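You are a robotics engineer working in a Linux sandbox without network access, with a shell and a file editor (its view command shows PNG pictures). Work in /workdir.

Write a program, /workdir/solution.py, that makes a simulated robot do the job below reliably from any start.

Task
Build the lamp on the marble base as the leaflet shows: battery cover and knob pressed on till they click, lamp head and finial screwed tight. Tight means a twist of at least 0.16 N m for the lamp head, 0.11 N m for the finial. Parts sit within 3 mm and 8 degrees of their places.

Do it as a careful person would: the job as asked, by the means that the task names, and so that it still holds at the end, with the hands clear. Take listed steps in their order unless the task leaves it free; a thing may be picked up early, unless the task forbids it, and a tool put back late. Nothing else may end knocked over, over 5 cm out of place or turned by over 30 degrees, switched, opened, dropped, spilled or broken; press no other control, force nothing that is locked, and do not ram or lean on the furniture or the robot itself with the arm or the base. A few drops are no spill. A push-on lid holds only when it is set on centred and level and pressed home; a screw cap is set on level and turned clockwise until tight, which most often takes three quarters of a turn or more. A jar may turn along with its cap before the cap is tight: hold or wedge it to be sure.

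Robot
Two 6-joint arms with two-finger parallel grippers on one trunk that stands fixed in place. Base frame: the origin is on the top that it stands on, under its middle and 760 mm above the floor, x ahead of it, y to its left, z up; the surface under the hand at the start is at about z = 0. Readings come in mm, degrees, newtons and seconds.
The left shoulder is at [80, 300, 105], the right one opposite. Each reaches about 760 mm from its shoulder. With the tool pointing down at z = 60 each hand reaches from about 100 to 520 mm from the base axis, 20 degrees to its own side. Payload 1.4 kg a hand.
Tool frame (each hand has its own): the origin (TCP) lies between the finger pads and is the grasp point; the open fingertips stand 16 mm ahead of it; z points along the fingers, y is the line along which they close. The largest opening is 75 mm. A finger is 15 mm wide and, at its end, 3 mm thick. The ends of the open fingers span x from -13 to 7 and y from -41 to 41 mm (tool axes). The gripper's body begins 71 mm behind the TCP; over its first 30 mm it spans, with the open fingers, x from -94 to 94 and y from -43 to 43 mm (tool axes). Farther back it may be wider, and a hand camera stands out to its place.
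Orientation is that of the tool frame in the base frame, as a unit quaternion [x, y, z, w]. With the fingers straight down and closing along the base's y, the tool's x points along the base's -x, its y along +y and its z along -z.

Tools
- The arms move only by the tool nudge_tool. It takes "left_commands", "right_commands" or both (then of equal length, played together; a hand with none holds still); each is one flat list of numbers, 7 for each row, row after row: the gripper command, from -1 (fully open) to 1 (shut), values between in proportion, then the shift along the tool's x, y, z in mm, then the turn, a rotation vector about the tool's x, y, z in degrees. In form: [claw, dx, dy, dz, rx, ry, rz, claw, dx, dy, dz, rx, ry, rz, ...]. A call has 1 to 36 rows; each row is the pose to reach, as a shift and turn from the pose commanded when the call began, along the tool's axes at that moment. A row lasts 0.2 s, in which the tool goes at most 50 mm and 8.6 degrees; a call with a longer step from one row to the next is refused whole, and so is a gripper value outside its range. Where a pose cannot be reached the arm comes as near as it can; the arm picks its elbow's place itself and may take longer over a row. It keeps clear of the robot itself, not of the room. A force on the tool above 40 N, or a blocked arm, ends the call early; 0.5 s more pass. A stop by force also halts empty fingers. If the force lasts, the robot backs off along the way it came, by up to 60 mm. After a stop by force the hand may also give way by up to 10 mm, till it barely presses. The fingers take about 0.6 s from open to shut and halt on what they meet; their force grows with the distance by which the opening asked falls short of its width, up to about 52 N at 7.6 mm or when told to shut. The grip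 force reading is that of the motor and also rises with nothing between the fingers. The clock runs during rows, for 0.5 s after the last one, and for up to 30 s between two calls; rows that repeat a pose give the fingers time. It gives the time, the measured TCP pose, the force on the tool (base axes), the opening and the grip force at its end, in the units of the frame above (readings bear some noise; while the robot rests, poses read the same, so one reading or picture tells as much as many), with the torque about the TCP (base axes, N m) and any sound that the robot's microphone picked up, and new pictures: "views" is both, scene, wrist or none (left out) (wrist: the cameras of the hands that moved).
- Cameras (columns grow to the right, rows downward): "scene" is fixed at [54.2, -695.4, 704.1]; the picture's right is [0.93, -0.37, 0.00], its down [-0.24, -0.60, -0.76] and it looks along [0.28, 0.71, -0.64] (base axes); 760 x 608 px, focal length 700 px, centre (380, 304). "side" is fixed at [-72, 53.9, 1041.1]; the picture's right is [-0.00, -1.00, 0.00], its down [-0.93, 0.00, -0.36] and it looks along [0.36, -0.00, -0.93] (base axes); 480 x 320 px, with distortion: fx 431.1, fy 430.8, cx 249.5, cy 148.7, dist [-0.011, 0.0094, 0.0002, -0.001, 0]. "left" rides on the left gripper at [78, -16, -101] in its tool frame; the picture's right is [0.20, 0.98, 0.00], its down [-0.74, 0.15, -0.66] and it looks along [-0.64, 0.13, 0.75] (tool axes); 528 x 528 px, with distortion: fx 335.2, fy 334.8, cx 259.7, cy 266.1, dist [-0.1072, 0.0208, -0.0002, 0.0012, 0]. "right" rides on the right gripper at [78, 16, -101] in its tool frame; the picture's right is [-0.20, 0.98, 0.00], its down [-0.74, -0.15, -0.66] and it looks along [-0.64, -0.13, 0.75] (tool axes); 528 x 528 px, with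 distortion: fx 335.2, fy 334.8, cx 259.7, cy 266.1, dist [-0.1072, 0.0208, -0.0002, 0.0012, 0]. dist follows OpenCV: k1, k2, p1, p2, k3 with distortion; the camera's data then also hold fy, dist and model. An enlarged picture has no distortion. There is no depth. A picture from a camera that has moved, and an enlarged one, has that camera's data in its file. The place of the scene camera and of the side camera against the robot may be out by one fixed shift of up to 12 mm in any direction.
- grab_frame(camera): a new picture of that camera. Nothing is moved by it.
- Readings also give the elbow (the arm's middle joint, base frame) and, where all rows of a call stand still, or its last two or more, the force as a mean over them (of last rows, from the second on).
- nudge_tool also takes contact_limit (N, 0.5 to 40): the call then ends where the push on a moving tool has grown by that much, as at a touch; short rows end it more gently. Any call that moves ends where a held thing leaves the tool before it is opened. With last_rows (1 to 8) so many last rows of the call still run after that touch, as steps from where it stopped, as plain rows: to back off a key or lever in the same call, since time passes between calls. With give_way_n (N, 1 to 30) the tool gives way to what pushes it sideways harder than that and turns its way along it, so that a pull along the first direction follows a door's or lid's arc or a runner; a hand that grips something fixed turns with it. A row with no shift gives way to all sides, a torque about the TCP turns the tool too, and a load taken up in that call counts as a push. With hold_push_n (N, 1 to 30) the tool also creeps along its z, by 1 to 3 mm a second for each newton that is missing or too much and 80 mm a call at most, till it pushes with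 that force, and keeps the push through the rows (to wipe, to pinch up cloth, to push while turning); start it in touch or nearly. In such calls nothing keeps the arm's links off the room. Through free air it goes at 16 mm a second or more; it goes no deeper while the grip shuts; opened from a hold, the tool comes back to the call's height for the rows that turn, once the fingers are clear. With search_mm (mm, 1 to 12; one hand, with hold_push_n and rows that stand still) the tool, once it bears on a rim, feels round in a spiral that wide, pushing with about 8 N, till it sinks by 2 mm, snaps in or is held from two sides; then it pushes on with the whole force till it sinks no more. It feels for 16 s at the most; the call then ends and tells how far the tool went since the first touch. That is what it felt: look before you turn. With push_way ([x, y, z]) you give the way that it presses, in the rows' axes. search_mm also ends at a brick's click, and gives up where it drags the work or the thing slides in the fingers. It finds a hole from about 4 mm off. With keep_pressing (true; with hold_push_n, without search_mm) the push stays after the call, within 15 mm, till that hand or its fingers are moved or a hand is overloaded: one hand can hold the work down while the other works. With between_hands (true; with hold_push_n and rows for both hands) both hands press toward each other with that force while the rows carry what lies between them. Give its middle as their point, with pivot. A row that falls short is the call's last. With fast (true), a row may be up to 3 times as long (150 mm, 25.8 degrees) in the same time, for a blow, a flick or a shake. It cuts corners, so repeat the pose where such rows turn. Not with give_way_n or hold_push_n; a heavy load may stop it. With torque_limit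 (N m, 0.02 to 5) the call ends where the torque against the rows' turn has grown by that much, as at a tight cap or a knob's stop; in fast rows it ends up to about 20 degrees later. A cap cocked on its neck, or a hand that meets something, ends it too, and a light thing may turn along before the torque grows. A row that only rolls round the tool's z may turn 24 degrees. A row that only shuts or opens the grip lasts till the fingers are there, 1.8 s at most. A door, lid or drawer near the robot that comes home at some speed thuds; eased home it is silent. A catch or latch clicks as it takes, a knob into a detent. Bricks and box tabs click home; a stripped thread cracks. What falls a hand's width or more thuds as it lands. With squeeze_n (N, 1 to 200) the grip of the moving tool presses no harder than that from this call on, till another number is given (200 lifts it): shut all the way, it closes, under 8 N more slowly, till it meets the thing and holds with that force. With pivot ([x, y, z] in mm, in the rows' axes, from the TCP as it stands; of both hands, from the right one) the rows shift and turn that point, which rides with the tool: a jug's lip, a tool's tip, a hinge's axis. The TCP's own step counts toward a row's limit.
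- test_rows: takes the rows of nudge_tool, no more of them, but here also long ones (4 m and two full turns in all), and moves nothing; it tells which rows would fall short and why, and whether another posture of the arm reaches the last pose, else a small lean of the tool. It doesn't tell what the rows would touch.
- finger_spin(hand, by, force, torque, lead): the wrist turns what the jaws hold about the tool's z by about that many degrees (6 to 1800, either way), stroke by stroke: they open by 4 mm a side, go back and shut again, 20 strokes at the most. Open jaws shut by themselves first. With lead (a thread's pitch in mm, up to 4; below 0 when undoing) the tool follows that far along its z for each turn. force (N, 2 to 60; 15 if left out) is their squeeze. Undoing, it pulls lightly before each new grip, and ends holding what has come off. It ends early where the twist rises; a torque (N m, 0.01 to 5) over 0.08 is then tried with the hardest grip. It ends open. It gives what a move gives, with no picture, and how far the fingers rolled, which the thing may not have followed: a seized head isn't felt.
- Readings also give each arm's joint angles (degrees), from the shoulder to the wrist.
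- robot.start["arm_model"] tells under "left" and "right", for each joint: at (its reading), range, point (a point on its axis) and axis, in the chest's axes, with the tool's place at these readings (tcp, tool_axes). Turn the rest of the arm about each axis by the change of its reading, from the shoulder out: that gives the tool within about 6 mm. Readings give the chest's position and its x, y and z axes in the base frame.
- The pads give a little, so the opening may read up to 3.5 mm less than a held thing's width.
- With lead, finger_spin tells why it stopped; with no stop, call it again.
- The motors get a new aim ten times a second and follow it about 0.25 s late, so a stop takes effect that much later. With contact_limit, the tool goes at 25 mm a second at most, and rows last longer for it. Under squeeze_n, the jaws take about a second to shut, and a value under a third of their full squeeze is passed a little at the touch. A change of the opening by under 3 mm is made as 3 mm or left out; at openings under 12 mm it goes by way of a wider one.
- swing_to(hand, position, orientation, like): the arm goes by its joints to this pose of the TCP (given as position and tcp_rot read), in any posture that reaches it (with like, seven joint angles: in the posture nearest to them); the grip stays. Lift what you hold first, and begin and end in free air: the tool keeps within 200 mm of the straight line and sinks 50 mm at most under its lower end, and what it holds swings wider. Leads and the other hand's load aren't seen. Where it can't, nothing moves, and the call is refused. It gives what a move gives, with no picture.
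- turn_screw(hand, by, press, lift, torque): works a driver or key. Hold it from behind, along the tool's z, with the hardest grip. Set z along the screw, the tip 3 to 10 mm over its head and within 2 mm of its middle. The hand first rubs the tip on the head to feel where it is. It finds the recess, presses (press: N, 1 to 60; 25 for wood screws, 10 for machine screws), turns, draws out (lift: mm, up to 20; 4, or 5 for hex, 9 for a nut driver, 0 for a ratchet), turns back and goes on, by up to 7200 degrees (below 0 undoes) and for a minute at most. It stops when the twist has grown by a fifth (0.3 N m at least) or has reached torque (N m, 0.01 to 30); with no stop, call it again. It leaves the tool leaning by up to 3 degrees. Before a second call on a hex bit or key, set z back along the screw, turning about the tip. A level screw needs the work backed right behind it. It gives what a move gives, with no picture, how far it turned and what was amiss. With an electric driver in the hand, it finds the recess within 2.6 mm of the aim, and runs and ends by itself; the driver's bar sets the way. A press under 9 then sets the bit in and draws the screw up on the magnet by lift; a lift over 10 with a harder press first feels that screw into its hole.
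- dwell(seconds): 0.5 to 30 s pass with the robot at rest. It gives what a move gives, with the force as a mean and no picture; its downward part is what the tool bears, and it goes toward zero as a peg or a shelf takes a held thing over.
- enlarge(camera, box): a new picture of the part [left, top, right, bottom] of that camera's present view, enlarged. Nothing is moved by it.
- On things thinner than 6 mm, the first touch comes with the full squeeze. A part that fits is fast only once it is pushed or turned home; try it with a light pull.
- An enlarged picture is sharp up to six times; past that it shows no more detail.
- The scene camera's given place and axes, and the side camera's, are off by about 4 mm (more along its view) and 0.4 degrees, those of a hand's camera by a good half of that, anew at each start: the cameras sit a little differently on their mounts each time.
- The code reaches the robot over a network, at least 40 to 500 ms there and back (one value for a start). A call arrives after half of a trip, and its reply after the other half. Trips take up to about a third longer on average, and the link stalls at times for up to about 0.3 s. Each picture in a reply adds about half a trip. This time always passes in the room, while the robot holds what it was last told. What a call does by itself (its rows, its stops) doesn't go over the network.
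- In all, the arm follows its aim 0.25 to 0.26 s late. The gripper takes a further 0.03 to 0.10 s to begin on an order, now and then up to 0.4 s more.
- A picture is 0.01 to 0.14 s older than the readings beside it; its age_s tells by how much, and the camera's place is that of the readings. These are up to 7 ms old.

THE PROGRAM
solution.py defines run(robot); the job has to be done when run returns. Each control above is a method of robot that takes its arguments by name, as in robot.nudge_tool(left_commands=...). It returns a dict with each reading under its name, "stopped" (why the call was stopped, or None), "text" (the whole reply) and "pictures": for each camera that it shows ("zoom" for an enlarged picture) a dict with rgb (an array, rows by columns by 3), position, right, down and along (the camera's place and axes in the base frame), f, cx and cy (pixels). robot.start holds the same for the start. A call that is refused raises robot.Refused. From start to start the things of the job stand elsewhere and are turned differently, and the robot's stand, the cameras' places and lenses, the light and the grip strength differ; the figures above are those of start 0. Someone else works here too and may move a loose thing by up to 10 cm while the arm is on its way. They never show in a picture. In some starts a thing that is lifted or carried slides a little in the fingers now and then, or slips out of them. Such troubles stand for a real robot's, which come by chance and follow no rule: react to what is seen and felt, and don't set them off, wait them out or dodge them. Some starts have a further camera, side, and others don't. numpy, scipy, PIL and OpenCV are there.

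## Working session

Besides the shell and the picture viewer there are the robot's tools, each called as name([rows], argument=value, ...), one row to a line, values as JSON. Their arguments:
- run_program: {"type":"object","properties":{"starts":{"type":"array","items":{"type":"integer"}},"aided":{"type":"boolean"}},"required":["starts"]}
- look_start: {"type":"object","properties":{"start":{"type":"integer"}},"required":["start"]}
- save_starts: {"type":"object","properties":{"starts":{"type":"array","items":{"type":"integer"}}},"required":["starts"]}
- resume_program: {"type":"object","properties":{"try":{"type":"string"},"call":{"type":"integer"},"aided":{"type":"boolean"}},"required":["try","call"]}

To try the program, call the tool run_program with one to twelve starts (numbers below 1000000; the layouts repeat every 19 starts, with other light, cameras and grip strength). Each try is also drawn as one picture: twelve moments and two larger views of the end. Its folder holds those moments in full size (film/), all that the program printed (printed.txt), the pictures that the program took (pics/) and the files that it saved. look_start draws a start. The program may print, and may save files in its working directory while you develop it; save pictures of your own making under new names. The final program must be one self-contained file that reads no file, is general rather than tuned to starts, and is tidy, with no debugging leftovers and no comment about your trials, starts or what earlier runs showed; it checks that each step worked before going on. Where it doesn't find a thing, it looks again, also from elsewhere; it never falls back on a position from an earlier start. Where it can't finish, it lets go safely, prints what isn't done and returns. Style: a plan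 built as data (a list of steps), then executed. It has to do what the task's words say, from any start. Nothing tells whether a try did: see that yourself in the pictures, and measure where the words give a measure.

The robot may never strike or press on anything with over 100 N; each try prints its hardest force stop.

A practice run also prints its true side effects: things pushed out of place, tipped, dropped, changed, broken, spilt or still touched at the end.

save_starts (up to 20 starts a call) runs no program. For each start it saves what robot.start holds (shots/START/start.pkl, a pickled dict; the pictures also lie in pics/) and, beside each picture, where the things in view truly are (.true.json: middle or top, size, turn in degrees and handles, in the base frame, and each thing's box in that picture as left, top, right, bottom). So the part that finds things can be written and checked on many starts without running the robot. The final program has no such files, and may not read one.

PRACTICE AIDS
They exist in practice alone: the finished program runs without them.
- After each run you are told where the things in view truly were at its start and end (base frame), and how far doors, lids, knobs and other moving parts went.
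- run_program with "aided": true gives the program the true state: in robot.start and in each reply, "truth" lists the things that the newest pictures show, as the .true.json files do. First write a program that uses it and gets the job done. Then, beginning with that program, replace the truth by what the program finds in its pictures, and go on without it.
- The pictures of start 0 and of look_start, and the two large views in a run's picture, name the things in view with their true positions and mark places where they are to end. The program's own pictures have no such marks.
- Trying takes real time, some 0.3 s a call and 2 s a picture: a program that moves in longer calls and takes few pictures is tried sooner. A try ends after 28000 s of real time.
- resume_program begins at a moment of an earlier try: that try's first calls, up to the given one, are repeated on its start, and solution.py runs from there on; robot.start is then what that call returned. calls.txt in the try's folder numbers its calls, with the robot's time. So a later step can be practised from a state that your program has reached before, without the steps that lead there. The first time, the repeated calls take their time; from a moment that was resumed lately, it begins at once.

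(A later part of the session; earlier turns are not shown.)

```bash
cd /workdir/dev && cat src/50_models.py src/52_parts.py src/55_rig.py src/60_survey.py
```

```text
# ---------------------------------------------------------------- the things on the table

SLAB_TOP, ROD_TOP, WELL, STEM = 30.0, 170.0, (0.0, -52.0), (0.0, 52.0)
BASE = Solid([box(110, 150, 0, SLAB_TOP),
              lathe([(4, SLAB_TOP), (4, ROD_TOP - 2.3), (2.8, ROD_TOP)], 24),
              lathe([(3, SLAB_TOP), (3, SLAB_TOP + 8), (2.5, SLAB_TOP + 8.5)], 16, STEM)],
             [(oblong(54, 22, SLAB_TOP, WELL), UP)])
TRAY_FLOOR = 5.0
RAILS = [box(330, 6, 0, 11, (0, 117)), box(330, 6, 0, 11, (0, -117)), box(6, 240, 0, 11, (162, 0)),
         box(6, 240, 0, 11, (-162, 0))]
TRAY = Solid(RAILS + [box(329, 239, 0, TRAY_FLOOR)], [(oblong(318, 228, TRAY_FLOOR), UP)], spacing=4)
TRAY_RIM = Solid(RAILS, spacing=4)
TRAY_BESIDE_BASE = {"left": (-40.0, 230.0), "right": (-30.0, -235.0)}

# Room that the hands keep out of: behind the base, where the leaflet leans, and past the trays.
BEHIND_BASE = Solid([np.array([[x, y, z] for x, z in ((132, 0), (400, 0), (400, 290), (305, 290)) for y in (-225, 225)])],
                    spacing=15)
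PAST_TRAY = {"left": Solid([box(400, 200, 0, 270, (260, 265)), box(400, 200, 0, 230, (-100, 335))], spacing=15),
             "right": Solid([box(700, 200, 0, 100, (0, -360))], spacing=15)}
UNSEEN_PARTS = Solid([box(470, 380, 0, 95)], spacing=15)
MAST = Solid([lathe([(65, 0), (65, 60)], 12), box(120, 70, 0, 500, (-30, 0))], spacing=15)
ARM_FOOT = Solid([lathe([(62, 0), (62, 150)], 12)], spacing=10)


# ---------------------------------------------------------------- the parts

ALL_ROUND = range(0, 360, 15)
FLATS = np.arange(22.5, 360, 45)


@dataclass(eq=False)
class Part:
    """A part's shape, upright on its own origin, and how it is held."""
    solid: Solid
    period: float       # the turn about its axis after which it is the same again; 0 if it is round
    width: float        # between the fingers
    tips: float         # the height of the fingertips over its foot
    headings: object    # of the grips, in its own frame
    tilts: tuple        # of the grips, the best one first
    weight: float       # in N

    def grip(self, heading, tilt):
        """The tool's pose in the part's frame."""
        axes = hand_axes(heading, tilt)
        return pose((self.tips - ((TIP_CORNERS - PAD) @ axes[2]).min()) * UP, axes) @ pose(-PAD)


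def drilled(profile, hole, sides=48):
    rims = [(circle(hole, profile[-1][1], sides), UP), (circle(hole, 0, sides), -UP)]
    return Solid([lathe(profile, sides)], rims, 1)


def chamfered(radius, height, chamfer, hole, sides=48):
    return drilled([(radius - chamfer, 0), (radius, chamfer), (radius, height - chamfer), (radius - chamfer, height)],
                   hole, sides)


def block(radius, height):
    return Part(chamfered(radius, height, 5, 5, 8), 45, 2 * radius * np.cos(np.pi / 8), 3, FLATS, STEEP, 0.0)


STEEP = (38, 33, 28)
GENTLE = (15, 22, 8, 30, 38)
RING = Part(chamfered(12, 10, 1, 5), 0, 24, 1.5, ALL_ROUND, STEEP, 0.0)
PARTS = {
    "battery pack": Part(Solid([box(52, 20, 0, 22)], (), 1), 180, 20, 13.5, (0, 180), GENTLE, 0.0),
    "dimmer knob": Part(Solid([lathe([(12, 0), (12, 15.5), (10.5, 17)])], (), 1), 0, 24, 4, ALL_ROUND, GENTLE, 0.0),
    "battery cover": Part(Solid([box(61, 29, 0, 16)], (), 1), 180, 29, 4, (0, 180), GENTLE, 0.0),
    "column foot": Part(drilled([(22, 0), (22, 8), (17, 10), (11, 11.4), (5, 12)], 4.8), 0, 44, 1.5, ALL_ROUND, STEEP, 0.0),
    "clear block": block(26, 26),
    "amber block": block(23, 24),
    "green block": block(19, 20),
    "first ring": RING, "second ring": RING, "third ring": RING,
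    "red bead": Part(chamfered(16, 18, 5, 4.8), 0, 32, 2.5, ALL_ROUND, STEEP, 0.0),
    "lamp head": Part(Solid([lathe([(20, 0), (20, 15.5)]), lathe([(14, 15.5), (14, 21.5)]),
                             lathe([(10.2, 21.5), (10.2, 61.5)]), lathe([(2.8, 61.5), (2.8, 82)], 24)],
                            [(circle(4.5, 0), -UP)], 1), 0, 40, 1.5, (0,), (80, 88, 72, 96), 0.0),
    "diffuser tube": Part(drilled([(19, 0), (19, 42)], 15.2), 0, 38, 4, ALL_ROUND, (40, 37), 0.0),
    "lampshade": Part(Solid([lathe([(75, 0), (58, 78)], 64), lathe([(12, 76), (12, 87)])],
                            [(circle(3.6, 87), UP), (circle(56, 78, 64), UP)]), 120, 24, 79.5, ALL_ROUND, (58, 54, 62), 0.0),
    "finial": Part(Solid([lathe([(8, 0), (8, 5)]), lathe([(11.7, 5), (11.7, 15.7), (8, 21.2), (0.5, 23)])], (), 1),
                   0, 23.4, 5.5, ALL_ROUND, (42, 39), 0.0),
}


# ---------------------------------------------------------------- both arms among the things

SIDES = {"left": 1, "right": -1}
RAISINGS = [(0, 10, -10), (10, 0, -10), (12, 10, -10), (25, 0, -10), (25, 10, 0), (40, -10, 0), (40, 10, 0), (10, 25, 0)]


class Rig:
    """The arms and their cameras, and what is known to stand around them."""

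    def __init__(self, robot):
        self.robot = robot
        self.arms = {side: Arm(robot, side) for side in SIDES}
        self.lenses = {side: self.view(arm, robot.start["pictures"][side]) for side, arm in self.arms.items()}
        self.random = np.random.default_rng(0)
        self.things = {"mast": (MAST, np.eye(4))}
        for side, arm in self.arms.items():
            self.things[f"{side} foot"] = ARM_FOOT, pose([*arm.chain.points[0, :2], 0])

    def other(self, arm):
        return self.arms["left" if arm.side == "right" else "right"]

    def view(self, arm, picture):
        keep(arm, picture, self)  # DEV
        return View(picture, arm.state(), [each.state() for each in self.arms.values()])

    def foresee(self, arm, q):
        """The view that an arm's camera would have at these joint angles, without a picture of its own."""
        view = copy.copy(self.lenses[arm.side])
        view.state = ArmState(arm.chain, q, arm.slack, arm.opening)
        view.states = [view.state, self.other(arm).state()]
        view.place()
        return view

    def look(self, arm):
        return self.view(arm, self.robot.grab_frame(camera=arm.side)["pictures"][arm.side])

    def look_closely(self, arm, point, width):
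        """An enlarged view that is so many mm wide around a point."""
        lens = self.foresee(arm, arm.q)
        plane = (lens.project(point) - lens.centre) / lens.focal
        middle = lens.centre + lens.focal * plane / (1 + 0.1 * min(plane @ plane, 1))
        limit = lens.rgb.shape[0]
        half = np.clip(width / 2 * lens.focal[0] / np.linalg.norm(point - lens.eye), limit / 12, limit / 2)
        corner = np.clip(middle - half, 0, limit - 2 * half)
        reply = self.robot.enlarge(camera=arm.side, box=[int(value) for value in (*corner, *(corner + 2 * half))])
        return self.view(arm, reply["pictures"]["zoom"])

    def obstacles(self, arm, without=()):
        return [thing for name, thing in self.things.items() if name not in without] + self.other(arm).bodies()

    def gap(self, arm, tool, without=(), opening=None, enough=30.0):
        """How near the hand, with its load, comes to anything at this pose."""
        bodies = arm.bodies(tool, opening)
        lowest = min(apply(frame, solid.corners)[:, 2].min() for solid, frame in bodies)
        return clearance(bodies, self.obstacles(arm, without), min(enough, lowest))

    def comfort(self, arm, tool, opening, without=()):
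        """How well an empty hand can work at a pose close to things, or minus infinity if it cannot."""
        q = arm.chain.solve(tool)
        if q is None or arm.chain.room(q) < 0.5:
            return -np.inf
        palm, *fingers = hand_bodies(tool, opening)
        things = [thing for name, thing in self.things.items() if name not in without]
        body_gap = clearance([palm, (CAMERA, tool)], things, min(20, apply(tool, CAMERA.corners)[:, 2].min()))
        if body_gap < 4:
            return -np.inf
        finger_gap = clearance(fingers, [(TRAY_RIM if solid is TRAY else solid, frame) for solid, frame in things], 8)
        if finger_gap < 0.8:
            return -np.inf
        across = max(0, -SIDES[arm.side] * heading_of(tool[:3, 3] - arm.chain.points[0]) - 25)
        return -10 / finger_gap - 40 / body_gap - 10 / (1 + min(arm.chain.room(q), 15)) - abs(q[4] - 90) / 30 - across / 15

    def vantage(self, arm, point, merit, distances=(200, 300), tilts=(10, 70), count=40):
        """The posture, of some that look at a point from these distances, whose view has the most merit."""
        on_tool, found = self.lenses[arm.side].on_tool, []
        bearing = heading_of(point - arm.chain.points[0])
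        for _ in range(60 * count):
            askew, tilt, distance, up, aside = self.random.uniform([-75, tilts[0], distances[0], 8, -12],
                                                                   [75, tilts[1], distances[1], 26, 12])
            axes = hand_axes(bearing + askew, tilt)
            tool = pose(point - axes @ (on_tool[:3, 3] + distance * turn([aside, -up, 0])[:, 2]), axes)
            if self.gap(arm, tool, enough=25) >= 25 and (q := arm.chain.solve(tool)) is not None and arm.chain.room(q) > 2:
                found.append(q)
                if len(found) == count:
                    break
        if not found:
            raise Trouble(f"the {arm.side} hand finds no place to look from")
        if self.gap(arm, arm.tool(), enough=20) >= 20:
            found.append(arm.q)
        return max(found, key=lambda q: merit(self.foresee(arm, q)) * (1.3 if q is arm.q else 1))

    def route(self, arm, goal, margin=22.0):
        """The shortest of some plain ways to a posture that keeps clear of everything, as postures."""
        def gap(q):
            return self.gap(arm, arm.chain.true_pose(q), enough=margin)

        def length(first, second):
            return np.linalg.norm((nodes[first] - nodes[second]) * JOINT_LEVERS)

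        @functools.cache
        def free(first, second):
            count = int(length(first, second) / 18) + 2
            for k in sorted(range(1, count + 1), key=lambda k: abs(k - count / 2)):
                q = nodes[first] + (nodes[second] - nodes[first]) * k / count
                needed = min(margin, *(end_gap - 1.5 + 0.1 * np.linalg.norm((q - end) * JOINT_LEVERS) for end, end_gap in ends))
                if gap(q) < needed:
                    return False
            return True

        ends = [(arm.q, gap(arm.q)), (goal, gap(goal))]
        raised = [[end - [0, back, up, tip, 0, 0] for back, up, tip in RAISINGS
                   if arm.chain.room(end - [0, back, up, tip, 0, 0]) > 0] for end, _ in ends]
        nodes = [arm.q, goal, *raised[0], *raised[1], arm.rest]
        near_start, near_goal, rest = range(2, 2 + len(raised[0])), range(2 + len(raised[0]), len(nodes) - 1), len(nodes) - 1
        ways = [[node for node in (0, first, middle, last, 1) if node is not None]
                for first in (None, *near_start) for middle in (None, rest) for last in (None, *near_goal)]
        for path in sorted(ways, key=lambda path: sum(map(length, path, path[1:])) + 20 * len(path)):
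            if all(map(free, path, path[1:])):
                return [nodes[node] for node in path[1:]]
        raise Trouble(f"the {arm.side} arm finds no free way")

    def go(self, arm, goal):
        """Moves an arm to a posture, clear of everything."""
        if goal is None:
            raise Trouble(f"the {arm.side} arm does not reach that far")
        if np.abs(goal - arm.q).max() > 0.5:
            arm.follow(self.route(arm, goal), 28.0 if arm.load else 40.0)


# ---------------------------------------------------------------- the survey

# Poses of the left hand (the right one's are their mirror images) that are above anything in the middle of the table:
# place, heading, tilt and roll.
FIRST_LOOKS = [((270, 220, 220), -35, 25, 0), ((310, 250, 235), -50, 40, 15), ((330, 210, 250), -70, 45, 0),
               ((250, 250, 265), -30, 55, -20), ((280, 130, 240), -40, 30, -25), ((230, 150, 230), -12, 38, 15)]


class Survey:
    """Calibrates the arms against what their cameras see, and finds the base and the trays."""

    def __init__(self, rig):
        self.rig, self.views = rig, []
        self.chains = [arm.chain for arm in rig.arms.values()]
        self.errors = np.zeros(2 * len(ERROR_SPREADS))

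    def first_looks(self):
        for arm in self.rig.arms.values():
            arm.glide(turned(shifted(arm.tool(), [-15, 0, 55]), [0, -14, 0], arm.tool()[:3, 3]))
            arm.follow([arm.rest])
            arm.swing(arm.rest - [0, 2, 0, 0, 0, 0])
        for side, sign in SIDES.items():
            arm = self.rig.arms[side]
            for place, heading, tilt, roll in FIRST_LOOKS:
                axes = hand_axes(sign * heading, tilt) @ turn([0, 0, sign * roll])
                arm.follow([arm.chain.solve(pose(np.multiply(place, [1, sign, 1]), axes))])
                self.views.append(self.rig.look(arm))
            arm.follow([arm.rest])

    def match_features(self):
        """Calibrates on the features that the views share, and returns those with their places."""
        rows = track_features(self.views)

        def misses(values):
            set_errors(self.chains, self.views, values)
            return ray_misses(self.views, rows)[0].ravel()

        self.errors = refine(misses, np.tile(ERROR_SPREADS, 2), [30, 15, 8, 4, 2, 1, 1], self.errors, 0.1)
        miss, points = ray_misses(self.views, rows)
        good = np.linalg.norm(miss, axis=1) < 2
        good &= np.bincount(rows[:, 1].astype(int), good)[rows[:, 1].astype(int)] >= 3
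        log('features', len(rows), good.sum(), np.median(np.linalg.norm(miss, axis=1)), '\n', self.errors.reshape(2, -1))  # DEV
        return rows[good], points[good]

    def find_base(self, points):
        """Finds the base by its veins, which are thick with features, and then by its edges."""
        low = points[np.abs(points[:, 2] - SLAB_TOP) < 16]
        if len(low) < 20:
            raise Trouble("the marble base is not in sight")
        around = np.linalg.norm(low[:, None, :2] - low[:, :2], axis=2) < 80
        veins = low[around[around.sum(1).argmax()]]
        middle = np.r_[np.percentile(veins[:, :2], [5, 95], axis=0).mean(0), np.median(veins[:, 2]) - SLAB_TOP]
        found = [search(self.views, BASE, standing(middle + [x, y, 0], yaw), [12, 12, 0, 0, 0, 5], 4)
                 for x in (0, 20) for y in (-15, 15) for yaw in (-8, 0, 8)]
        frame = max(found, key=lambda frame: support(self.views, BASE, frame, 4))
        frame = search(self.views, BASE, frame, [6, 6, 4, 0, 0, 3], 2)
        log('base', middle, len(veins), frame[:3, 3], turn_of(frame), support(self.views, BASE, frame, 2))  # DEV
        self.rig.things["base"] = BASE, frame

    def find_trays(self):
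        base = self.rig.things["base"][1]
        for side, (x, y) in TRAY_BESIDE_BASE.items():
            found = [search(self.views, TRAY, base @ pose([x + dx, y + dy, 0]), [15, 15, 0, 0, 0, 3], 5)
                     for dx in (-25, 0, 25) for dy in (-12, 12)]
            frame = max(found, key=lambda frame: support(self.views, TRAY, frame, 5))
            frame = search(self.views, TRAY, frame, [8, 8, 0, 0, 0, 2], 1.5)
            log('tray', side, frame[:3, 3], turn_of(frame), (inverse(base) @ frame)[:3, 3], support(self.views, TRAY, frame, 2))  # DEV
            self.rig.things[f"{side} tray"] = TRAY, frame

    def level(self, rows, reaches):
        """Calibrates on the features and on the edges of the base and the trays, which stand level on the table."""
        names = [name for name in ("base", "left tray", "right tray") if name in self.rig.things]
        for reach in reaches:
            solids, frames = zip(*(self.rig.things[name] for name in names))
            edges = [[each.seek(reach) for each in outlines(self.views, *thing)] for thing in zip(solids, frames)]
            starts = [standing([*frame[:2, 3], 0], heading_of(frame[:3, 0])) for frame in frames]

            def misses(values):
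                set_errors(self.chains, self.views, values[:len(self.errors)])
                result = [ray_misses(self.views, rows)[0].ravel()]
                for k, (x, y, yaw) in enumerate(values[len(self.errors):].reshape(-1, 3)):
                    self.rig.things[names[k]] = solids[k], moved(starts[k], np.array([x, y, 0, 0, 0, yaw]))
                    result += [each.misses(self.rig.things[names[k]][1]) for each in edges[k]]
                return np.concatenate(result)

            worth = 0.1 * np.concatenate([np.ones(3 * len(rows))] + [0.2 * each.strength for own in edges for each in own])
            values = refine(misses, np.r_[np.tile(ERROR_SPREADS, 2), np.tile([20, 20, 3], len(names))],
                            [2 * reach, reach, reach / 3], np.r_[self.errors, np.zeros(3 * len(names))], worth)
            self.errors = self.rig.errors = values[:len(self.errors)]
        m = misses(values); log('level', np.median(np.abs(m[:3 * len(rows)])), np.median(np.abs(m[3 * len(rows):][worth[3 * len(rows):] > .01])), [(self.rig.things[n][1][:2, 3], heading_of(self.rig.things[n][1][:3, 0])) for n in names], '\n', self.errors.reshape(2, -1))  # DEV

    def fence(self):
        things = self.rig.things
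        things["behind base"] = BEHIND_BASE, things["base"][1]
        for side in SIDES:
            things[f"past {side} tray"] = PAST_TRAY[side], things[f"{side} tray"][1]

    def ground(self, side):
        """Points all over a tray and the table beside it."""
        grid = np.array([[x, y, 12.0] for x in range(-210, 211, 21) for y in range(-180, 181, 20)])
        return apply(self.rig.things[f"{side} tray"][1], grid)

    def look_over(self, arm, points, count, earlier=()):
        """Takes views that, from different sides, show the points that earlier views show least."""
        foot, blinds = arm.chain.points[0], [self.rig.things[name] for name in ("base", f"{arm.side} foot")]

        def quality(view):
            rays = view.eye - points
            distance = np.linalg.norm(rays, axis=1)
            steep = np.clip(rays[:, 2] / distance / 0.75, 0, 1) ** 2
            return view.sees(points, blinds, 6) * steep * np.minimum(300 / distance, 1) ** 2

        choices = []
        for _ in range(3000):
            bearing, radius, z, tilt, askew, roll = self.rig.random.uniform([-85, 170, 125, -5, -75, -12], [85, 460, 250, 30, 75, 12])
            tool = pose(foot * [1, 1, 0] + radius * way(bearing) + z * UP, hand_axes(bearing + askew, tilt) @ turn([0, 0, roll]))
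            if self.rig.gap(arm, tool, enough=25) >= 25 and (q := arm.chain.solve(tool)) is not None and arm.chain.room(q) > 2:
                choices.append((q, quality(self.rig.foresee(arm, q))))
                if len(choices) == 150:
                    break
        covered, chosen = sum(map(quality, earlier), np.zeros(len(points))), []
        for _ in range(min(count, len(choices))):
            q, seen = choices.pop(int(np.argmax([seen @ 0.35 ** covered for _, seen in choices])))
            covered += seen
            chosen.append(q)
        log('cover', arm.side, np.percentile(covered, [2, 10, 25, 50]))  # DEV
        views = []
        while chosen:
            self.rig.go(arm, chosen.pop(int(np.argmin([np.linalg.norm((q - arm.q) * JOINT_LEVERS) for q in chosen]))))
            views.append(self.rig.look(arm))
        return views

    def run(self):
        things = self.rig.things
        self.first_looks()
        rows, points = self.match_features()
        self.find_base(points)
        self.level(rows, [4, 2.5])
        self.find_trays()
        self.fence()
        for side, arm in self.rig.arms.items():
            things["unseen"] = UNSEEN_PARTS, things[f"{side} tray"][1]
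            self.views += self.look_over(arm, self.ground(side), 9, self.views)
            self.rig.go(arm, arm.rest)
        del things["unseen"]
        rows = self.match_features()[0]
        self.level(rows, [3, 2, 1.5])
```

```bash
cd /workdir/dev && cat src/70_hands.py src/80_lamp.py; cat build.py harness.py e3.py e2.py prior.py data.py load.py sq.sh
```

```text
# ---------------------------------------------------------------- taking and setting down

HOVER = 40.0
PLAY, EASE = 12.0, 7.0


@dataclass
class Hold:
    """A way to hold a part: the arm, and the tool's pose in the part's frame."""
    arm: Arm
    grip: np.ndarray
    worth: float


class Hands:
    """Takes parts up, measures how they sit in the fingers, and sets them down."""

    def __init__(self, rig):
        self.rig, self.things = rig, rig.things

    def others(self, *without):
        """What may hide a thing from a camera."""
        return [thing for name, thing in self.things.items() if name not in without and (name in PARTS or name == "base")]

    def holds(self, name, frame):
        """The ways in which a part at that pose can be taken or set down from above."""
        part, found = PARTS[name], []
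        for arm, (rank, tilt), heading in itertools.product(self.rig.arms.values(), enumerate(part.tilts), part.headings):
            grip = part.grip(heading, tilt)
            worth = self.rig.comfort(arm, frame @ grip, part.width + PLAY, [name])
            if worth > -np.inf:
                worth += 0.3 * self.rig.comfort(arm, shifted(frame @ grip, HOVER * UP), part.width + PLAY, [name])
            if worth > -np.inf:
                found.append(Hold(arm, grip, worth - rank))
        return found

    def locate(self, arm, name, span):
        """Measures a part's pose, near where it is thought to be, in a close view."""
        part, frame = PARTS[name], self.things[name][1]
        view = self.rig.look_closely(arm, apply(frame, part.solid.middle), 2 * part.solid.bound + 2 * span + 10)
        yaw = 1.0 if part.period or lean_of(frame) > 20 else 0.0
        start = search([view], part.solid, frame, [span, span, 0, 0, 0, 4 * yaw], 0.7, self.others(name))
        frame = fit([view], part.solid, frame, [10, 10, 0.7, 0, 0, 10 * yaw], [1.5, 1, 0.6], self.others(name), start)
        sure = support([view], part.solid, frame, 0.4, self.others(name))
        log('    locate', name, (frame - self.things[name][1])[:3, 3], turn_of(frame @ inverse(self.things[name][1])), 'support', round(sure, 2)); show(view, [(part.solid, frame)])  # DEV
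        if sure < 0.3:
            raise Trouble(f"the {name} is not where it was")
        self.things[name] = part.solid, frame
        return frame

    def take(self, name, hold):
        arm, part = hold.arm, PARTS[name]
        arm.asked_opening = min(part.width + PLAY + 4, WIDEST)
        self.rig.go(arm, arm.chain.solve(shifted(self.things[name][1] @ hold.grip, HOVER * UP)))
        tool = self.locate(arm, name, 5) @ hold.grip
        arm.glide(shifted(tool, 5 * UP))
        tool = self.locate(arm, name, 2) @ hold.grip
        arm.settle(tool, PAD, (1, 1, 0.8, 1.5, 1.5, 1.5))
        arm.set_opening(0, squeeze_n=20)
        log('    gripped', name, arm.opening, arm.reply[arm.side + '_grip_force'])  # DEV
        if not -4.5 < arm.opening - part.width < 2.5:
            raise Trouble(f"the fingers missed the {name}")
        arm.load, arm.weight = (part.solid, inverse(arm.tool()) @ self.things.pop(name)[1]), part.weight
        arm.glide(shifted(arm.tool(), HOVER * UP))
        self.inspect(arm, name)

    def inspect(self, arm, name):
        """Measures how the part sits in the fingers."""
        solid, held = arm.load
        frame, axes = arm.tool() @ held, arm.tool()[:3, :3]
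        view = self.rig.look_closely(arm, apply(frame, solid.middle), 2 * solid.bound + 14)
        start = search([view], solid, frame, [4, 3, 4, 0, 0, 0], 0.7, axes=axes)
        seen = fit([view], solid, frame, [2, 1.5, 2, 1, 5, 1], [1.5, 1, 0.6], (), start, axes)
        sure = support([view], solid, seen, 0.4)
        log('    inspect', name, (seen - frame)[:3, 3] @ axes, turn_of(seen @ inverse(frame)) @ axes, 'held y', apply(inverse(arm.tool()) @ seen, solid.middle)[1].round(2), 'support', round(sure, 2)); show(view, [(solid, seen), (CAMERA, self.rig.other(arm).tool())])  # DEV
        if sure < 0.3:
            raise Trouble(f"the {name} is not in the fingers as it should be")
        arm.load = solid, inverse(arm.tool()) @ seen

    def let_go(self, arm, name, frame=None):
        """Opens the fingers and draws them back."""
        solid, held = arm.load
        self.things[name] = solid, arm.tool() @ held if frame is None else frame
        arm.load, arm.weight = None, 0.0
        arm.set_opening(PARTS[name].width + EASE)
        arm.glide(shifted(arm.tool(), 15 * UP - 35 * arm.tool()[:3, 2]))


# ---------------------------------------------------------------- building the lamp

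@dataclass
class Step:
    """A part, its seat in the frame of the base, and how it gets there."""
    name: str
    seat: tuple
    entry: float        # the height of the part's foot at which it meets its guide
    guide: str          # the thing that it goes onto or into
    finish: str = "release"


class Builder:
    def __init__(self, rig):
        self.rig, self.things, self.hands = rig, rig.things, Hands(rig)

    def seat(self, step, yaw=0.0, height=None):
        return self.things["base"][1] @ standing([*step.seat[:2], step.seat[2] if height is None else height], yaw)

    def best_yaw(self, step, hold, known):
        """The turn of the part on its seat that suits a hold best, and how well."""
        part = PARTS[step.name]

        def worth(yaw):
            tool = self.seat(step, yaw, step.entry) @ hold.grip
            key = hold.arm.side, *tool[:3].round(2).ravel()
            if key not in known:
                known[key] = self.rig.comfort(hold.arm, tool, part.width + EASE, [step.name])
                if known[key] > -np.inf:
                    known[key] += 0.2 * self.rig.comfort(hold.arm, shifted(tool, 8 * UP), part.width, [step.name])
            return known[key]

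        yaw = max(np.arange(0, 360, part.period or 15), key=worth)
        return yaw, worth(yaw)

    def fetch(self, step):
        known = {}
        ways = [(hold, *self.best_yaw(step, hold, known)) for hold in self.hands.holds(step.name, self.things[step.name][1])]
        hold, yaw, worth = max(ways, key=lambda way: way[0].worth + way[2], default=(None, 0, -np.inf))
        if worth == -np.inf:
            raise Trouble(f"no grip takes the {step.name} to its seat")
        log('  hold', hold.arm.side, 'tilt', round(180 - lean_of(hold.grip)), 'worth', hold.worth, worth, 'yaw', yaw)  # DEV
        other = self.rig.other(hold.arm)
        self.rig.go(other, other.rest)
        self.hands.take(step.name, hold)
        return hold.arm, yaw

    def watch(self, arm, step, goal):
        """Puts the other hand where it sees the part and its guide from another side."""
        watcher, (solid, held) = self.rig.other(arm), arm.load
        point = goal[:3, 3]
        own = unit((point - self.rig.foresee(arm, arm.q).eye)[:2])

        def merit(view):
            sight = unit((point - view.eye)[:2])
            edges = Outline(view, solid, goal, self.hands.others())
            guide = Outline(view, *self.things[step.guide], self.hands.others() + [(solid, goal)],
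                            lambda points: np.linalg.norm(apply(self.things[step.guide][1], points) - point, axis=1) < 40)
            across = [each.lengths @ each.normals[:, 0] ** 2 for each in (edges, guide)]
            return abs(own[0] * sight[1] - own[1] * sight[0]) * np.sqrt(across[0] * across[1]) * view.inside(view.project(point), 70)

        self.rig.go(watcher, self.rig.vantage(watcher, point, merit))

    def measure(self, arm, step, point):
        """Measures the held part against its guide with both cameras."""
        solid, held = arm.load
        frame, axes = arm.tool() @ held, arm.tool()[:3, :3]
        views = [self.rig.look_closely(each, point, 2 * solid.bound + 40) for each in (arm, self.rig.other(arm))]
        for view in views:
            anchor(view, *self.things[step.guide], self.hands.others() + [(solid, frame)])
        start = search(views, solid, frame, [3.5, 3.5, 3.5, 0, 0, 0], 0.7, self.hands.others())
        seen = fit(views, solid, frame, [2, 2, 2, 1, 3, 1], [1.5, 1, 0.6], self.hands.others(), start, axes)
        sure = [support([view], solid, seen, 0.4, self.hands.others()) for view in views]
        log('    measure', (seen - frame)[:3, 3], turn_of(seen @ inverse(frame)), 'support', np.round(sure, 2), 'off', (inverse(self.seat(step)) @ seen)[:3, 3]); [show(view, [(solid, seen), self.things[step.guide]]) for view in views]  # DEV
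        if max(sure) < 0.3:
            raise Trouble(f"the {step.name} is not in the fingers as it should be")
        arm.load = solid, inverse(arm.tool()) @ seen
        return seen

    def bring(self, arm, goal, within=(0.4, 0.4, 1.0, 1.0, 1.0, 1.5)):
        """Settles the held part on a pose."""
        held = arm.load[1]
        return arm.settle(goal @ inverse(held), held[:3, 3], within)

    def enter(self, arm, step, yaw):
        """Lines the held part up over its guide and lowers it a little way on."""
        over = self.seat(step, yaw, step.entry + 4)
        self.rig.go(arm, arm.chain.solve(shifted(over, 8 * UP) @ inverse(arm.load[1])))
        self.watch(arm, step, over)
        self.measure(arm, step, over[:3, 3])
        self.bring(arm, over)
        self.measure(arm, step, over[:3, 3])
        self.bring(arm, over)
        self.bring(arm, shifted(over, -4 * UP), (0.6, 0.6, 1.0, 1.5, 1.5, 2))
        self.bring(arm, shifted(over, -8 * UP), (1, 1, 1.5, 2, 2, 3))

    def lower(self, arm, step, yaw):
        """Lowers the part till it is seated or the palm comes near the rod."""
        goal = self.seat(step, yaw) @ inverse(arm.load[1])
        while clearance([(PALM, goal)], self.hands.others()) < 5:
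            goal = shifted(goal, 3 * UP)
        arm.glide(goal, 12)
        log('    lowered', (inverse(self.seat(step)) @ arm.tool() @ arm.load[1])[:3, 3], 'wanted', (inverse(self.seat(step)) @ goal @ arm.load[1])[:3, 3])  # DEV

    def press(self, arm, step, yaw):
        """Pushes the held part down, harder and harder, till it clicks."""
        arm.set_opening(0, squeeze_n=45)
        q = arm.chain.solve(self.seat(step, yaw) @ inverse(arm.load[1]), arm.q)
        arm.sounds = ""
        for force in (4, 8, 12, 16, 20, 24, 28, 32):
            arm.send([q + arm.pushing(q, -share * force * UP) for share in (0.9, 1, 1, 1)])
            seen = inverse(self.seat(step, yaw)) @ arm.tool() @ arm.load[1]; log('    press', force, seen[:3, 3], turn_of(seen), arm.sounds)  # DEV
            if "click" in arm.sounds:
                break
        arm.send([q + arm.pushing(q, -share * force * UP) for share in (0.7, 0.4, 0.1, 0, 0)])

    def check(self, arm, step, yaw):
        """Measures how far a part is from its seat."""
        solid, seat = PARTS[step.name].solid, self.seat(step, yaw)
        views = [self.rig.look_closely(each, apply(seat, solid.middle), 2 * solid.bound + 50) for each in self.rig.arms.values()]
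        for view in views:
            anchor(view, *self.things["base"], self.hands.others())
        start = search(views, solid, seat, [2, 2, 4, 0, 0, 0], 0.7, self.hands.others(step.name))
        seen = fit(views, solid, seat, [1, 1, 3, 1, 1, 5], [1.5, 1, 0.6], self.hands.others(step.name), start)
        log('    check', (seen - seat)[:3, 3], turn_of(seen @ inverse(seat)), [round(support([view], solid, seen, 0.4, self.hands.others(step.name)), 2) for view in views]); [show(view, [(solid, seen), self.things['base']]) for view in views]  # DEV

    def do(self, step):
        arm, yaw = self.fetch(step)
        self.enter(arm, step, yaw)
        self.lower(arm, step, yaw)
        if step.finish == "press":
            self.press(arm, step, yaw)
        self.hands.let_go(arm, step.name, self.seat(step, yaw))
        self.check(arm, step, yaw)


PLAN = [
    Step("battery pack", (*WELL, 18), SLAB_TOP, "base"),
    Step("dimmer knob", (*STEM, 30), 38.5, "base", "press"),
    Step("battery cover", (*WELL, 30), 40, "battery pack", "press"),
    Step("column foot", (0, 0, 30), ROD_TOP, "base"),
    Step("clear block", (0, 0, 42), ROD_TOP, "base"),
    Step("first ring", (0, 0, 68), ROD_TOP, "base"),
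    Step("amber block", (0, 0, 78), ROD_TOP, "base"),
    Step("second ring", (0, 0, 102), ROD_TOP, "base"),
    Step("green block", (0, 0, 112), ROD_TOP, "base"),
    Step("third ring", (0, 0, 132), ROD_TOP, "base"),
    Step("red bead", (0, 0, 142), ROD_TOP, "base"),
    Step("lamp head", (0, 0, 160), ROD_TOP, "base", "screw"),
    Step("diffuser tube", (0, 0, 175.5), 242, "lamp head"),
    Step("lampshade", (0, 0, 145.5), 166, "lamp head"),
    Step("finial", (0, 0, 232.5), 242, "lampshade", "screw"),
]
import glob,sys,re,base64,zlib,pickle
"""python3 dev/build.py [final | exp.py [checkpoint.pkl]]"""
src=''.join(open(f).read() for f in sorted(glob.glob('/workdir/dev/src/*.py')))
arg=sys.argv[1] if len(sys.argv)>1 else ''
if arg=='final':
    src=''.join(l for l in src.splitlines(True) if not l.rstrip().endswith('# DEV'))
elif arg:
    src+='\n\n'+open('/workdir/dev/harness.py').read()+open('/workdir/dev/'+arg).read()
    if len(sys.argv)>2:
        raw=open(sys.argv[2],'rb').read();print('calls',pickle.loads(raw).get('calls',70),'step',pickle.loads(raw)['step'])
        src+='\nCK = pickle.loads(zlib.decompress(base64.b64decode(%r)))\n'%base64.b64encode(zlib.compress(raw)).decode()
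compile(src,'solution.py','exec');open('/workdir/solution.py','w').write(src);print(len(src.splitlines()),'lines')
import base64, zlib, traceback
class Spy:
    def __init__(s, r, start, n): s.r = r; s.start = start; s.Refused = r.Refused; s.n = n
    def __getattr__(s, name):
        def f(**k):
            s.n += 1; return getattr(s.r, name)(**k)
        return f
ARM_KEYS = 'q slack opening asked_opening command lag breakaway weight'.split()
def solid_of(n):
    return PARTS[n].solid if n in PARTS else {'base': BASE, 'mast': MAST, 'behind base': BEHIND_BASE}.get(n) or (ARM_FOOT if 'foot' in n else PAST_TRAY[n.split()[1]] if 'past' in n else TRAY)
def snapshot(rig, step, **more):
    n = rig.robot.n
    pickle.dump(dict(start=rig.robot.start, errors=rig.errors, things={n: f for n, (_, f) in rig.things.items()}, step=step, calls=n, more=more,
                     arms={s: {**{k: getattr(a, k) for k in ARM_KEYS}, 'load': a.load and ([n for n in PARTS if PARTS[n].solid is a.load[0]][0], a.load[1])} for s, a in rig.arms.items()}), open(f'ck{n}.pkl', 'wb'))
    log('CHECKPOINT', n, 'next step', step, more.keys())
def restore(robot, ck):
    rig = Rig(Spy(robot, ck['start'], ck.get('calls', 70))); rig.errors = ck['errors']
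    pickle.dump(ck['start'], open('start.pkl', 'wb'))
    set_errors([a.chain for a in rig.arms.values()], [], rig.errors)
    rig.things.clear(); rig.things.update({n: (solid_of(n), f) for n, f in ck['things'].items()})
    for s, a in rig.arms.items():
        if ck['arms']:
            for k in ARM_KEYS: setattr(a, k, ck['arms'][s][k])
            a.load = ck['arms'][s]['load'] and (PARTS[ck['arms'][s]['load'][0]].solid, ck['arms'][s]['load'][1])
        else:
            a.swing(a.rest - [0, 2, 0, 0, 0, 0])
    return rig
LAST = 5
def run(robot):
    rig = restore(robot, CK); b = Builder(rig)
    try:
        for k in range(CK['step'], LAST):
            log('STEP', PLAN[k].name); b.do(PLAN[k]); snapshot(rig, k + 1)
    except Exception: log(traceback.format_exc()); print(traceback.format_exc()[-300:])
TRUTH = {}
def note(reply):
    for t in reply.get('truth') or []: TRUTH[(t['name'],) + tuple(t.get('centre', t.get('top', ())))] = t
class Spy:
    def __init__(s, r): s.r = r; s.start = r.start; s.Refused = r.Refused; note(r.start); pickle.dump({k: v for k, v in r.start.items()}, open('start.pkl', 'wb'))
    def __getattr__(s, n):
        def f(**k):
            reply = getattr(s.r, n)(**k); note(reply); return reply
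        return f
def run(robot):
    t0 = time.time()
    rig = Rig(Spy(robot)); s = Survey(rig)
    try:
        s.run()
    finally:
        pickle.dump(dict(truth=list(TRUTH.values()), errors=s.errors, things={n: f for n, (_, f) in rig.things.items()}), open('survey.pkl', 'wb'))
    print('survey', round(time.time() - t0), round(time.process_time()))
"""poses of the parts from truth + survey views -> ck/<run>.pkl"""
from data import *
def truth_frame(t):
    n=t['name']
    if n=='lamp head':
        ax=turn([0,0,t['yaw']])@turn([0,t['tilt'],0]);return pose(t['centre']-41*ax[:,2],ax)
    F=standing([*t['centre'][:2],t['foot_top_z'][0]],t['yaw']+90*('batt' in n))
    if t['tilt']>45:F=standing([*t['centre'][:2],t['centre'][2]],t['yaw']+90)@pose(axes=turn([90,0,0]))@pose([0,0,-11])
    return F
def priors(sv,V):
    rings=iter(['first ring','second ring','third ring']);P={};seen=set()
    for t in sv['truth']:
        if t['name']=='spacer ring':n=next(rings)
        elif t['name'] in PARTS:n=t['name']
        else:continue
        P[n]=truth_frame(t)
    out={};D=[]
    for n in ('column foot','diffuser tube','battery cover','first ring','third ring'):
        F=P[n];S=PARTS[n].solid;near=[v for v in V[2:32] if v.sees(F[None,:3,3],margin=20)[0]]
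        D.append((max([search(near,S,shifted(F,[x,y,0]),[6,6,0,0,0,0],1.5) for x in(-12,0,12) for y in(-12,0,12)],key=lambda F:support(near,S,F,1.5))-F)[:3,3])
    d=np.median(D,0);oth=[(PARTS[n].solid,shifted(F,d)) for n,F in P.items()]
    for n in P:
        F=shifted(P[n],d);S=PARTS[n].solid;near=[v for v in V[2:32] if v.sees(F[None,:3,3],oth,margin=1,own=S)[0]];yaw=bool(PARTS[n].period or n=='lamp head') and n!='lampshade'
        F=search(near,S,F,[5,5,0,0,0,0],1.2,oth)
        F=fit(near,S,F,[3,3,0,0,0,3*yaw],[2,1.5],oth);out[n]=F
        print(f'{n[:10]:10}',(F-P[n])[:2,3].round(1),len(near),round(support(near,S,F,1,oth),2),end=' | ')
    return out
if __name__=='__main__':
    import os;os.makedirs('ck',exist_ok=True)
    for k in map(int,sys.argv[1:]):
        start,sv,ch,V=loadrun(RUNS[k]);T={**sv['things'],**priors(sv,V)};print()
        for p in start['pictures'].values():p['rgb']=np.zeros_like(p['rgb'])
        pickle.dump(dict(start=start,errors=sv['errors'],things=T,step=0,arms=None),open(f'ck/L{k}.pkl','wb'))
from load import *
import all as A
A.log=lambda *a:None
def loadrun(run,calib=True):
    run='/workdir/runs/'+run
    start=pickle.load(open(run+'/start.pkl','rb'))
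    try:sv=pickle.load(open(run+'/survey.pkl','rb'))
    except Exception: sv=None
    ch={h:Chain(start['arm_model'][h],pose(start['chest position'])) for h in('left','right')};V=[]
    with open(run+'/views.pkl','rb') as f:
        while True:
            try:d=pickle.load(f)
            except EOFError:break
            if run.split('/')[-1][:3]=='009':d['states']={h:(q,sl/np.maximum([.135,0,0,0,.09,.07],1e-9),o) for h,(q,sl,o) in d['states'].items()}
            st={h:ArmState(ch[h],*d['states'][h]) for h in ch};p={**d['picture'],'rgb':cv2.imdecode(d['picture']['rgb'],1)}
            v=View(p,st[d['side']],list(st.values()));v.side=d['side'];v.truth=d['truth'];v.picture=p;V.append(v)
            if d['errors'] is not None: err=d['errors']
    if run.split('/')[-1][:3]=='009':
        import os;f='/workdir/dev/'+run.split('/')[-1]+'.new'
        if os.path.exists(f):sv['errors'],sv['things']=pickle.load(open(f,'rb'))
        else:sv['errors']=np.c_[sv['errors'].reshape(2,-1)[:,:18],np.zeros((2,6))].ravel()
    if calib:set_errors(list(ch.values()),V,sv['errors'] if sv else err)
    return start,sv,ch,V
def crop(v,c,w,items,size=400,others=None):
    u=v.project(np.array(c,float));h=w/2*v.focal[0]/np.linalg.norm(c-v.eye);s=size/2/h
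    M=np.array([[s,0,size/2-s*u[0]],[0,s,size/2-s*u[1]]]);im=cv2.warpAffine(np.ascontiguousarray(v.rgb[...,::-1]),M,(size,size),flags=cv2.INTER_CUBIC)
    for solid,frame,col in items:
        P=apply(frame,solid.outline(apply(inverse(frame),v.eye))[0])
        if others is not None:P=P[v.sees(P,others,own=solid)]
        for p in v.project(P)@M[:,:2].T+M[:,2]:
            if np.abs(p).max()<3000:cv2.circle(im,tuple((p*16).astype(int)),12,col,-1,cv2.LINE_AA,4)
    return im
G=(0,255,0)
RUNS={k:('009' if k in(0,2,13) else '010' if k<10 else '011')+f'_start{k}' for k in range(19)}
import glob,pickle,sys,time
src=''.join(open(f).read() for f in sorted(glob.glob('/workdir/dev/src/*.py')))
if open('/workdir/dev/all.py').read()!=src:open('/workdir/dev/all.py','w').write(src)
sys.path.insert(0,'/workdir/dev')
from all import *
from mont import mont
np.set_printoptions(precision=2,suppress=True,linewidth=200)
def draw(view,items,scale=1,others=(),img=None):
    im=cv2.resize(view.rgb[...,::-1],None,fx=scale,fy=scale,interpolation=cv2.INTER_CUBIC) if img is None else img
    for solid,frame,col in items:
        P=apply(frame,solid.outline(apply(inverse(frame),view.eye))[0])
        ok=((P-view.eye)@view.pose[:3,2]>15) if others is None else view.sees(P,others,own=solid)
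        for u in view.project(P[ok]):
            if np.abs(u).max()<3000: cv2.circle(im,tuple(((u+.5)*scale*16-8).astype(int)),8,col,-1,cv2.LINE_AA,4)
    return im
#!/bin/bash
# squeeze numbers in a log
sed -E 's/ +/ /g; s/\[ /[/g; s/ \]/]/g; s/np.float64//g'
```

```bash
cd /workdir/dev && cat gold6.py gold7.py | head -120; ls gold; cat t9.py | head -40; cat mont.py
```

```text
"""direct fit of error models on SIFT tracks + part sightings"""
from gold3 import *
import types
def mk(d):
    v=types.SimpleNamespace(**d);v.rays=lambda px:View.rays(v,px);v.project=lambda p:View.project(v,p);return v
def direct(k,groups,SP=SP,anch=.3,lens=0):
    D=pickle.load(open(f'gold/{k}.pkl','rb'));W,r0,cols,off=DS[k];V=[mk(d) for d in D['views']];rows=D['rows'];obs=D['obs'];X=D['X'];n=len(V)
    ch={h:Chain(D['model'][h],pose(D['chest'])) for h in SIDES};P0=[ch[v.side].read_pose(v.q+off[v.side])@v.on_tool for v in V]
    names=[nm for nm in cols if nm[0] in groups];Cm=np.array([cols[nm].ravel() for nm in names]).T;m=len(names)
    x0=np.r_[[off[nm[1]][nm[2]] if nm[0]=='off' else 0 for nm in names],np.zeros(X.size+8)];oi,oj=obs[:,0].astype(int),obs[:,1].astype(int)
    foc=np.array([v.focal for v in V])[oi];cen=np.array([v.centre for v in V])[oi]
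    side=np.array([int(v.side=='right') for v in V])
    def res(x):
        x=x-x0
        for v,P,y in zip(V,P0,(Cm@x[:m]).reshape(-1,6)):v.pose=moved(P,y);v.eye=v.pose[:3,3]
        T=np.array([v.pose for v in V])[oi];L=np.einsum('ni,nij->nj',(X+x[m:-8].reshape(-1,3))[oj]-T[:,:3,3],T[:,:3,:3])
        def fix(i,u):
            p=x[-8:].reshape(2,4)[side[i]];d=u-264;return u+d*(p[:,:1]+p[:,1:2]*(d**2).sum(1,keepdims=True)/335**2)+p[:,2:]
        return np.r_[ray_misses(V,np.c_[rows[:,:2],fix(rows[:,0].astype(int),rows[:,2:])])[0].ravel(),(cen+foc*L[:,:2]/L[:,2:]-fix(oi,obs[:,2:4])).ravel()]
    sp=np.r_[[SP[nm[0]] for nm in names],np.tile([anch,anch,.15],len(X)),np.tile([.02,.02,3,3],2)*(lens+1e-6)];s=3*len(rows)
    x=refine(res,sp,[8,4,2,1,.5,.4,.4,.4],x0.copy(),np.r_[np.full(s,.2),np.ones(2*len(obs))]);r=res(x)
    return {**dict(zip(names,x)),('lens',0,0):x[-8:]},np.median(np.abs(r[:s])),np.linalg.norm(r[s:].reshape(-1,2),axis=1),obs,V,r[:s].reshape(-1,3),rows
DS=pickle.load(open('gold/ds.pkl','rb'));B=['off','mt','mr','back']
if __name__=='__main__':
  for k in map(int,sys.argv[1:]):
    for g,l in ((['gt','gr','sag'],1),(['st','sr','sag','tilt','sh'],0),(['gt','gr','sag','h1'],0),(['gt','gr','sag','h2'],0),(['gt','gr','sag','h4'],0)):
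        x,a,b,*_=direct(k,B+g,lens=l);print(k,g,a.round(3),np.percentile(b,[50,80,95]),np.array([x.get((n,'b',i),0) for n in('gt','gr') for i in range(3)]),x['lens',0,0]*np.tile([100,100,1,1],2) if l else '',flush=True)
from gold6 import *
for k in map(int,sys.argv[1:]):
    x,a,b,obs,V,r,rows=direct(k,B+['st','sr','sag'],{**SP,'st':15,'sr':2,'off':3,'sag':.5})
    print(k,a.round(3),np.percentile(b,[50,80,95]))
    for h in SIDES:print('  ',h[0],*[g+str(np.round([y for nm,y in x.items() if nm[:2]==(g,h)],1 if g in('st','mt','off','sr') else 2)) for g in('off','st','sr','mt','sag')],flush=True)
0.pkl
1.pkl
10.pkl
11.pkl
12.pkl
13.pkl
14.pkl
15.pkl
16.pkl
17.pkl
18.pkl
2.pkl
3.pkl
4.pkl
5.pkl
6.pkl
7.pkl
8.pkl
9.pkl
ds.pkl
from t8 import *
A.log=print
for run in sys.argv[1:]:
    s,rows,sv,V=survey(run);A.track_features=lambda v:rows;s.errors=s.errors*0;rows,points=s.match_features();s.find_base(points)
    s.level(rows,[4,2]);s.find_trays();s.level(rows,[2.5,1.5,1.5])
    pickle.dump((s.errors,{n:f for n,(_,f) in s.rig.things.items()}),open(run+'.new','wb'))
import sys, cv2, numpy as np
def mont(files, cols, out, scale=1.0, labels=None):
    ims=[cv2.imread(f) if isinstance(f,str) else f for f in files]
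    ims=[cv2.resize(i,None,fx=scale,fy=scale,interpolation=cv2.INTER_AREA if scale<1 else cv2.INTER_CUBIC) for i in ims]
    h=max(i.shape[0] for i in ims); w=max(i.shape[1] for i in ims)
    rows=(len(ims)+cols-1)//cols
    M=np.zeros((rows*h,cols*w,3),np.uint8)
    for k,i in enumerate(ims):
        r,c=divmod(k,cols); M[r*h:r*h+i.shape[0],c*w:c*w+i.shape[1]]=i
        if labels: cv2.putText(M,str(labels[k]),(c*w+4,r*h+18),0,0.55,(0,0,0),3); cv2.putText(M,str(labels[k]),(c*w+4,r*h+18),0,0.55,(0,255,255),1)
    cv2.imwrite(out,M)
if __name__=='__main__':
    import os
    out=sys.argv[1]; cols=int(sys.argv[2]); sc=float(sys.argv[3]); fs=sys.argv[4:]
    mont(fs,cols,out,sc,[os.path.basename(f) for f in fs])
```

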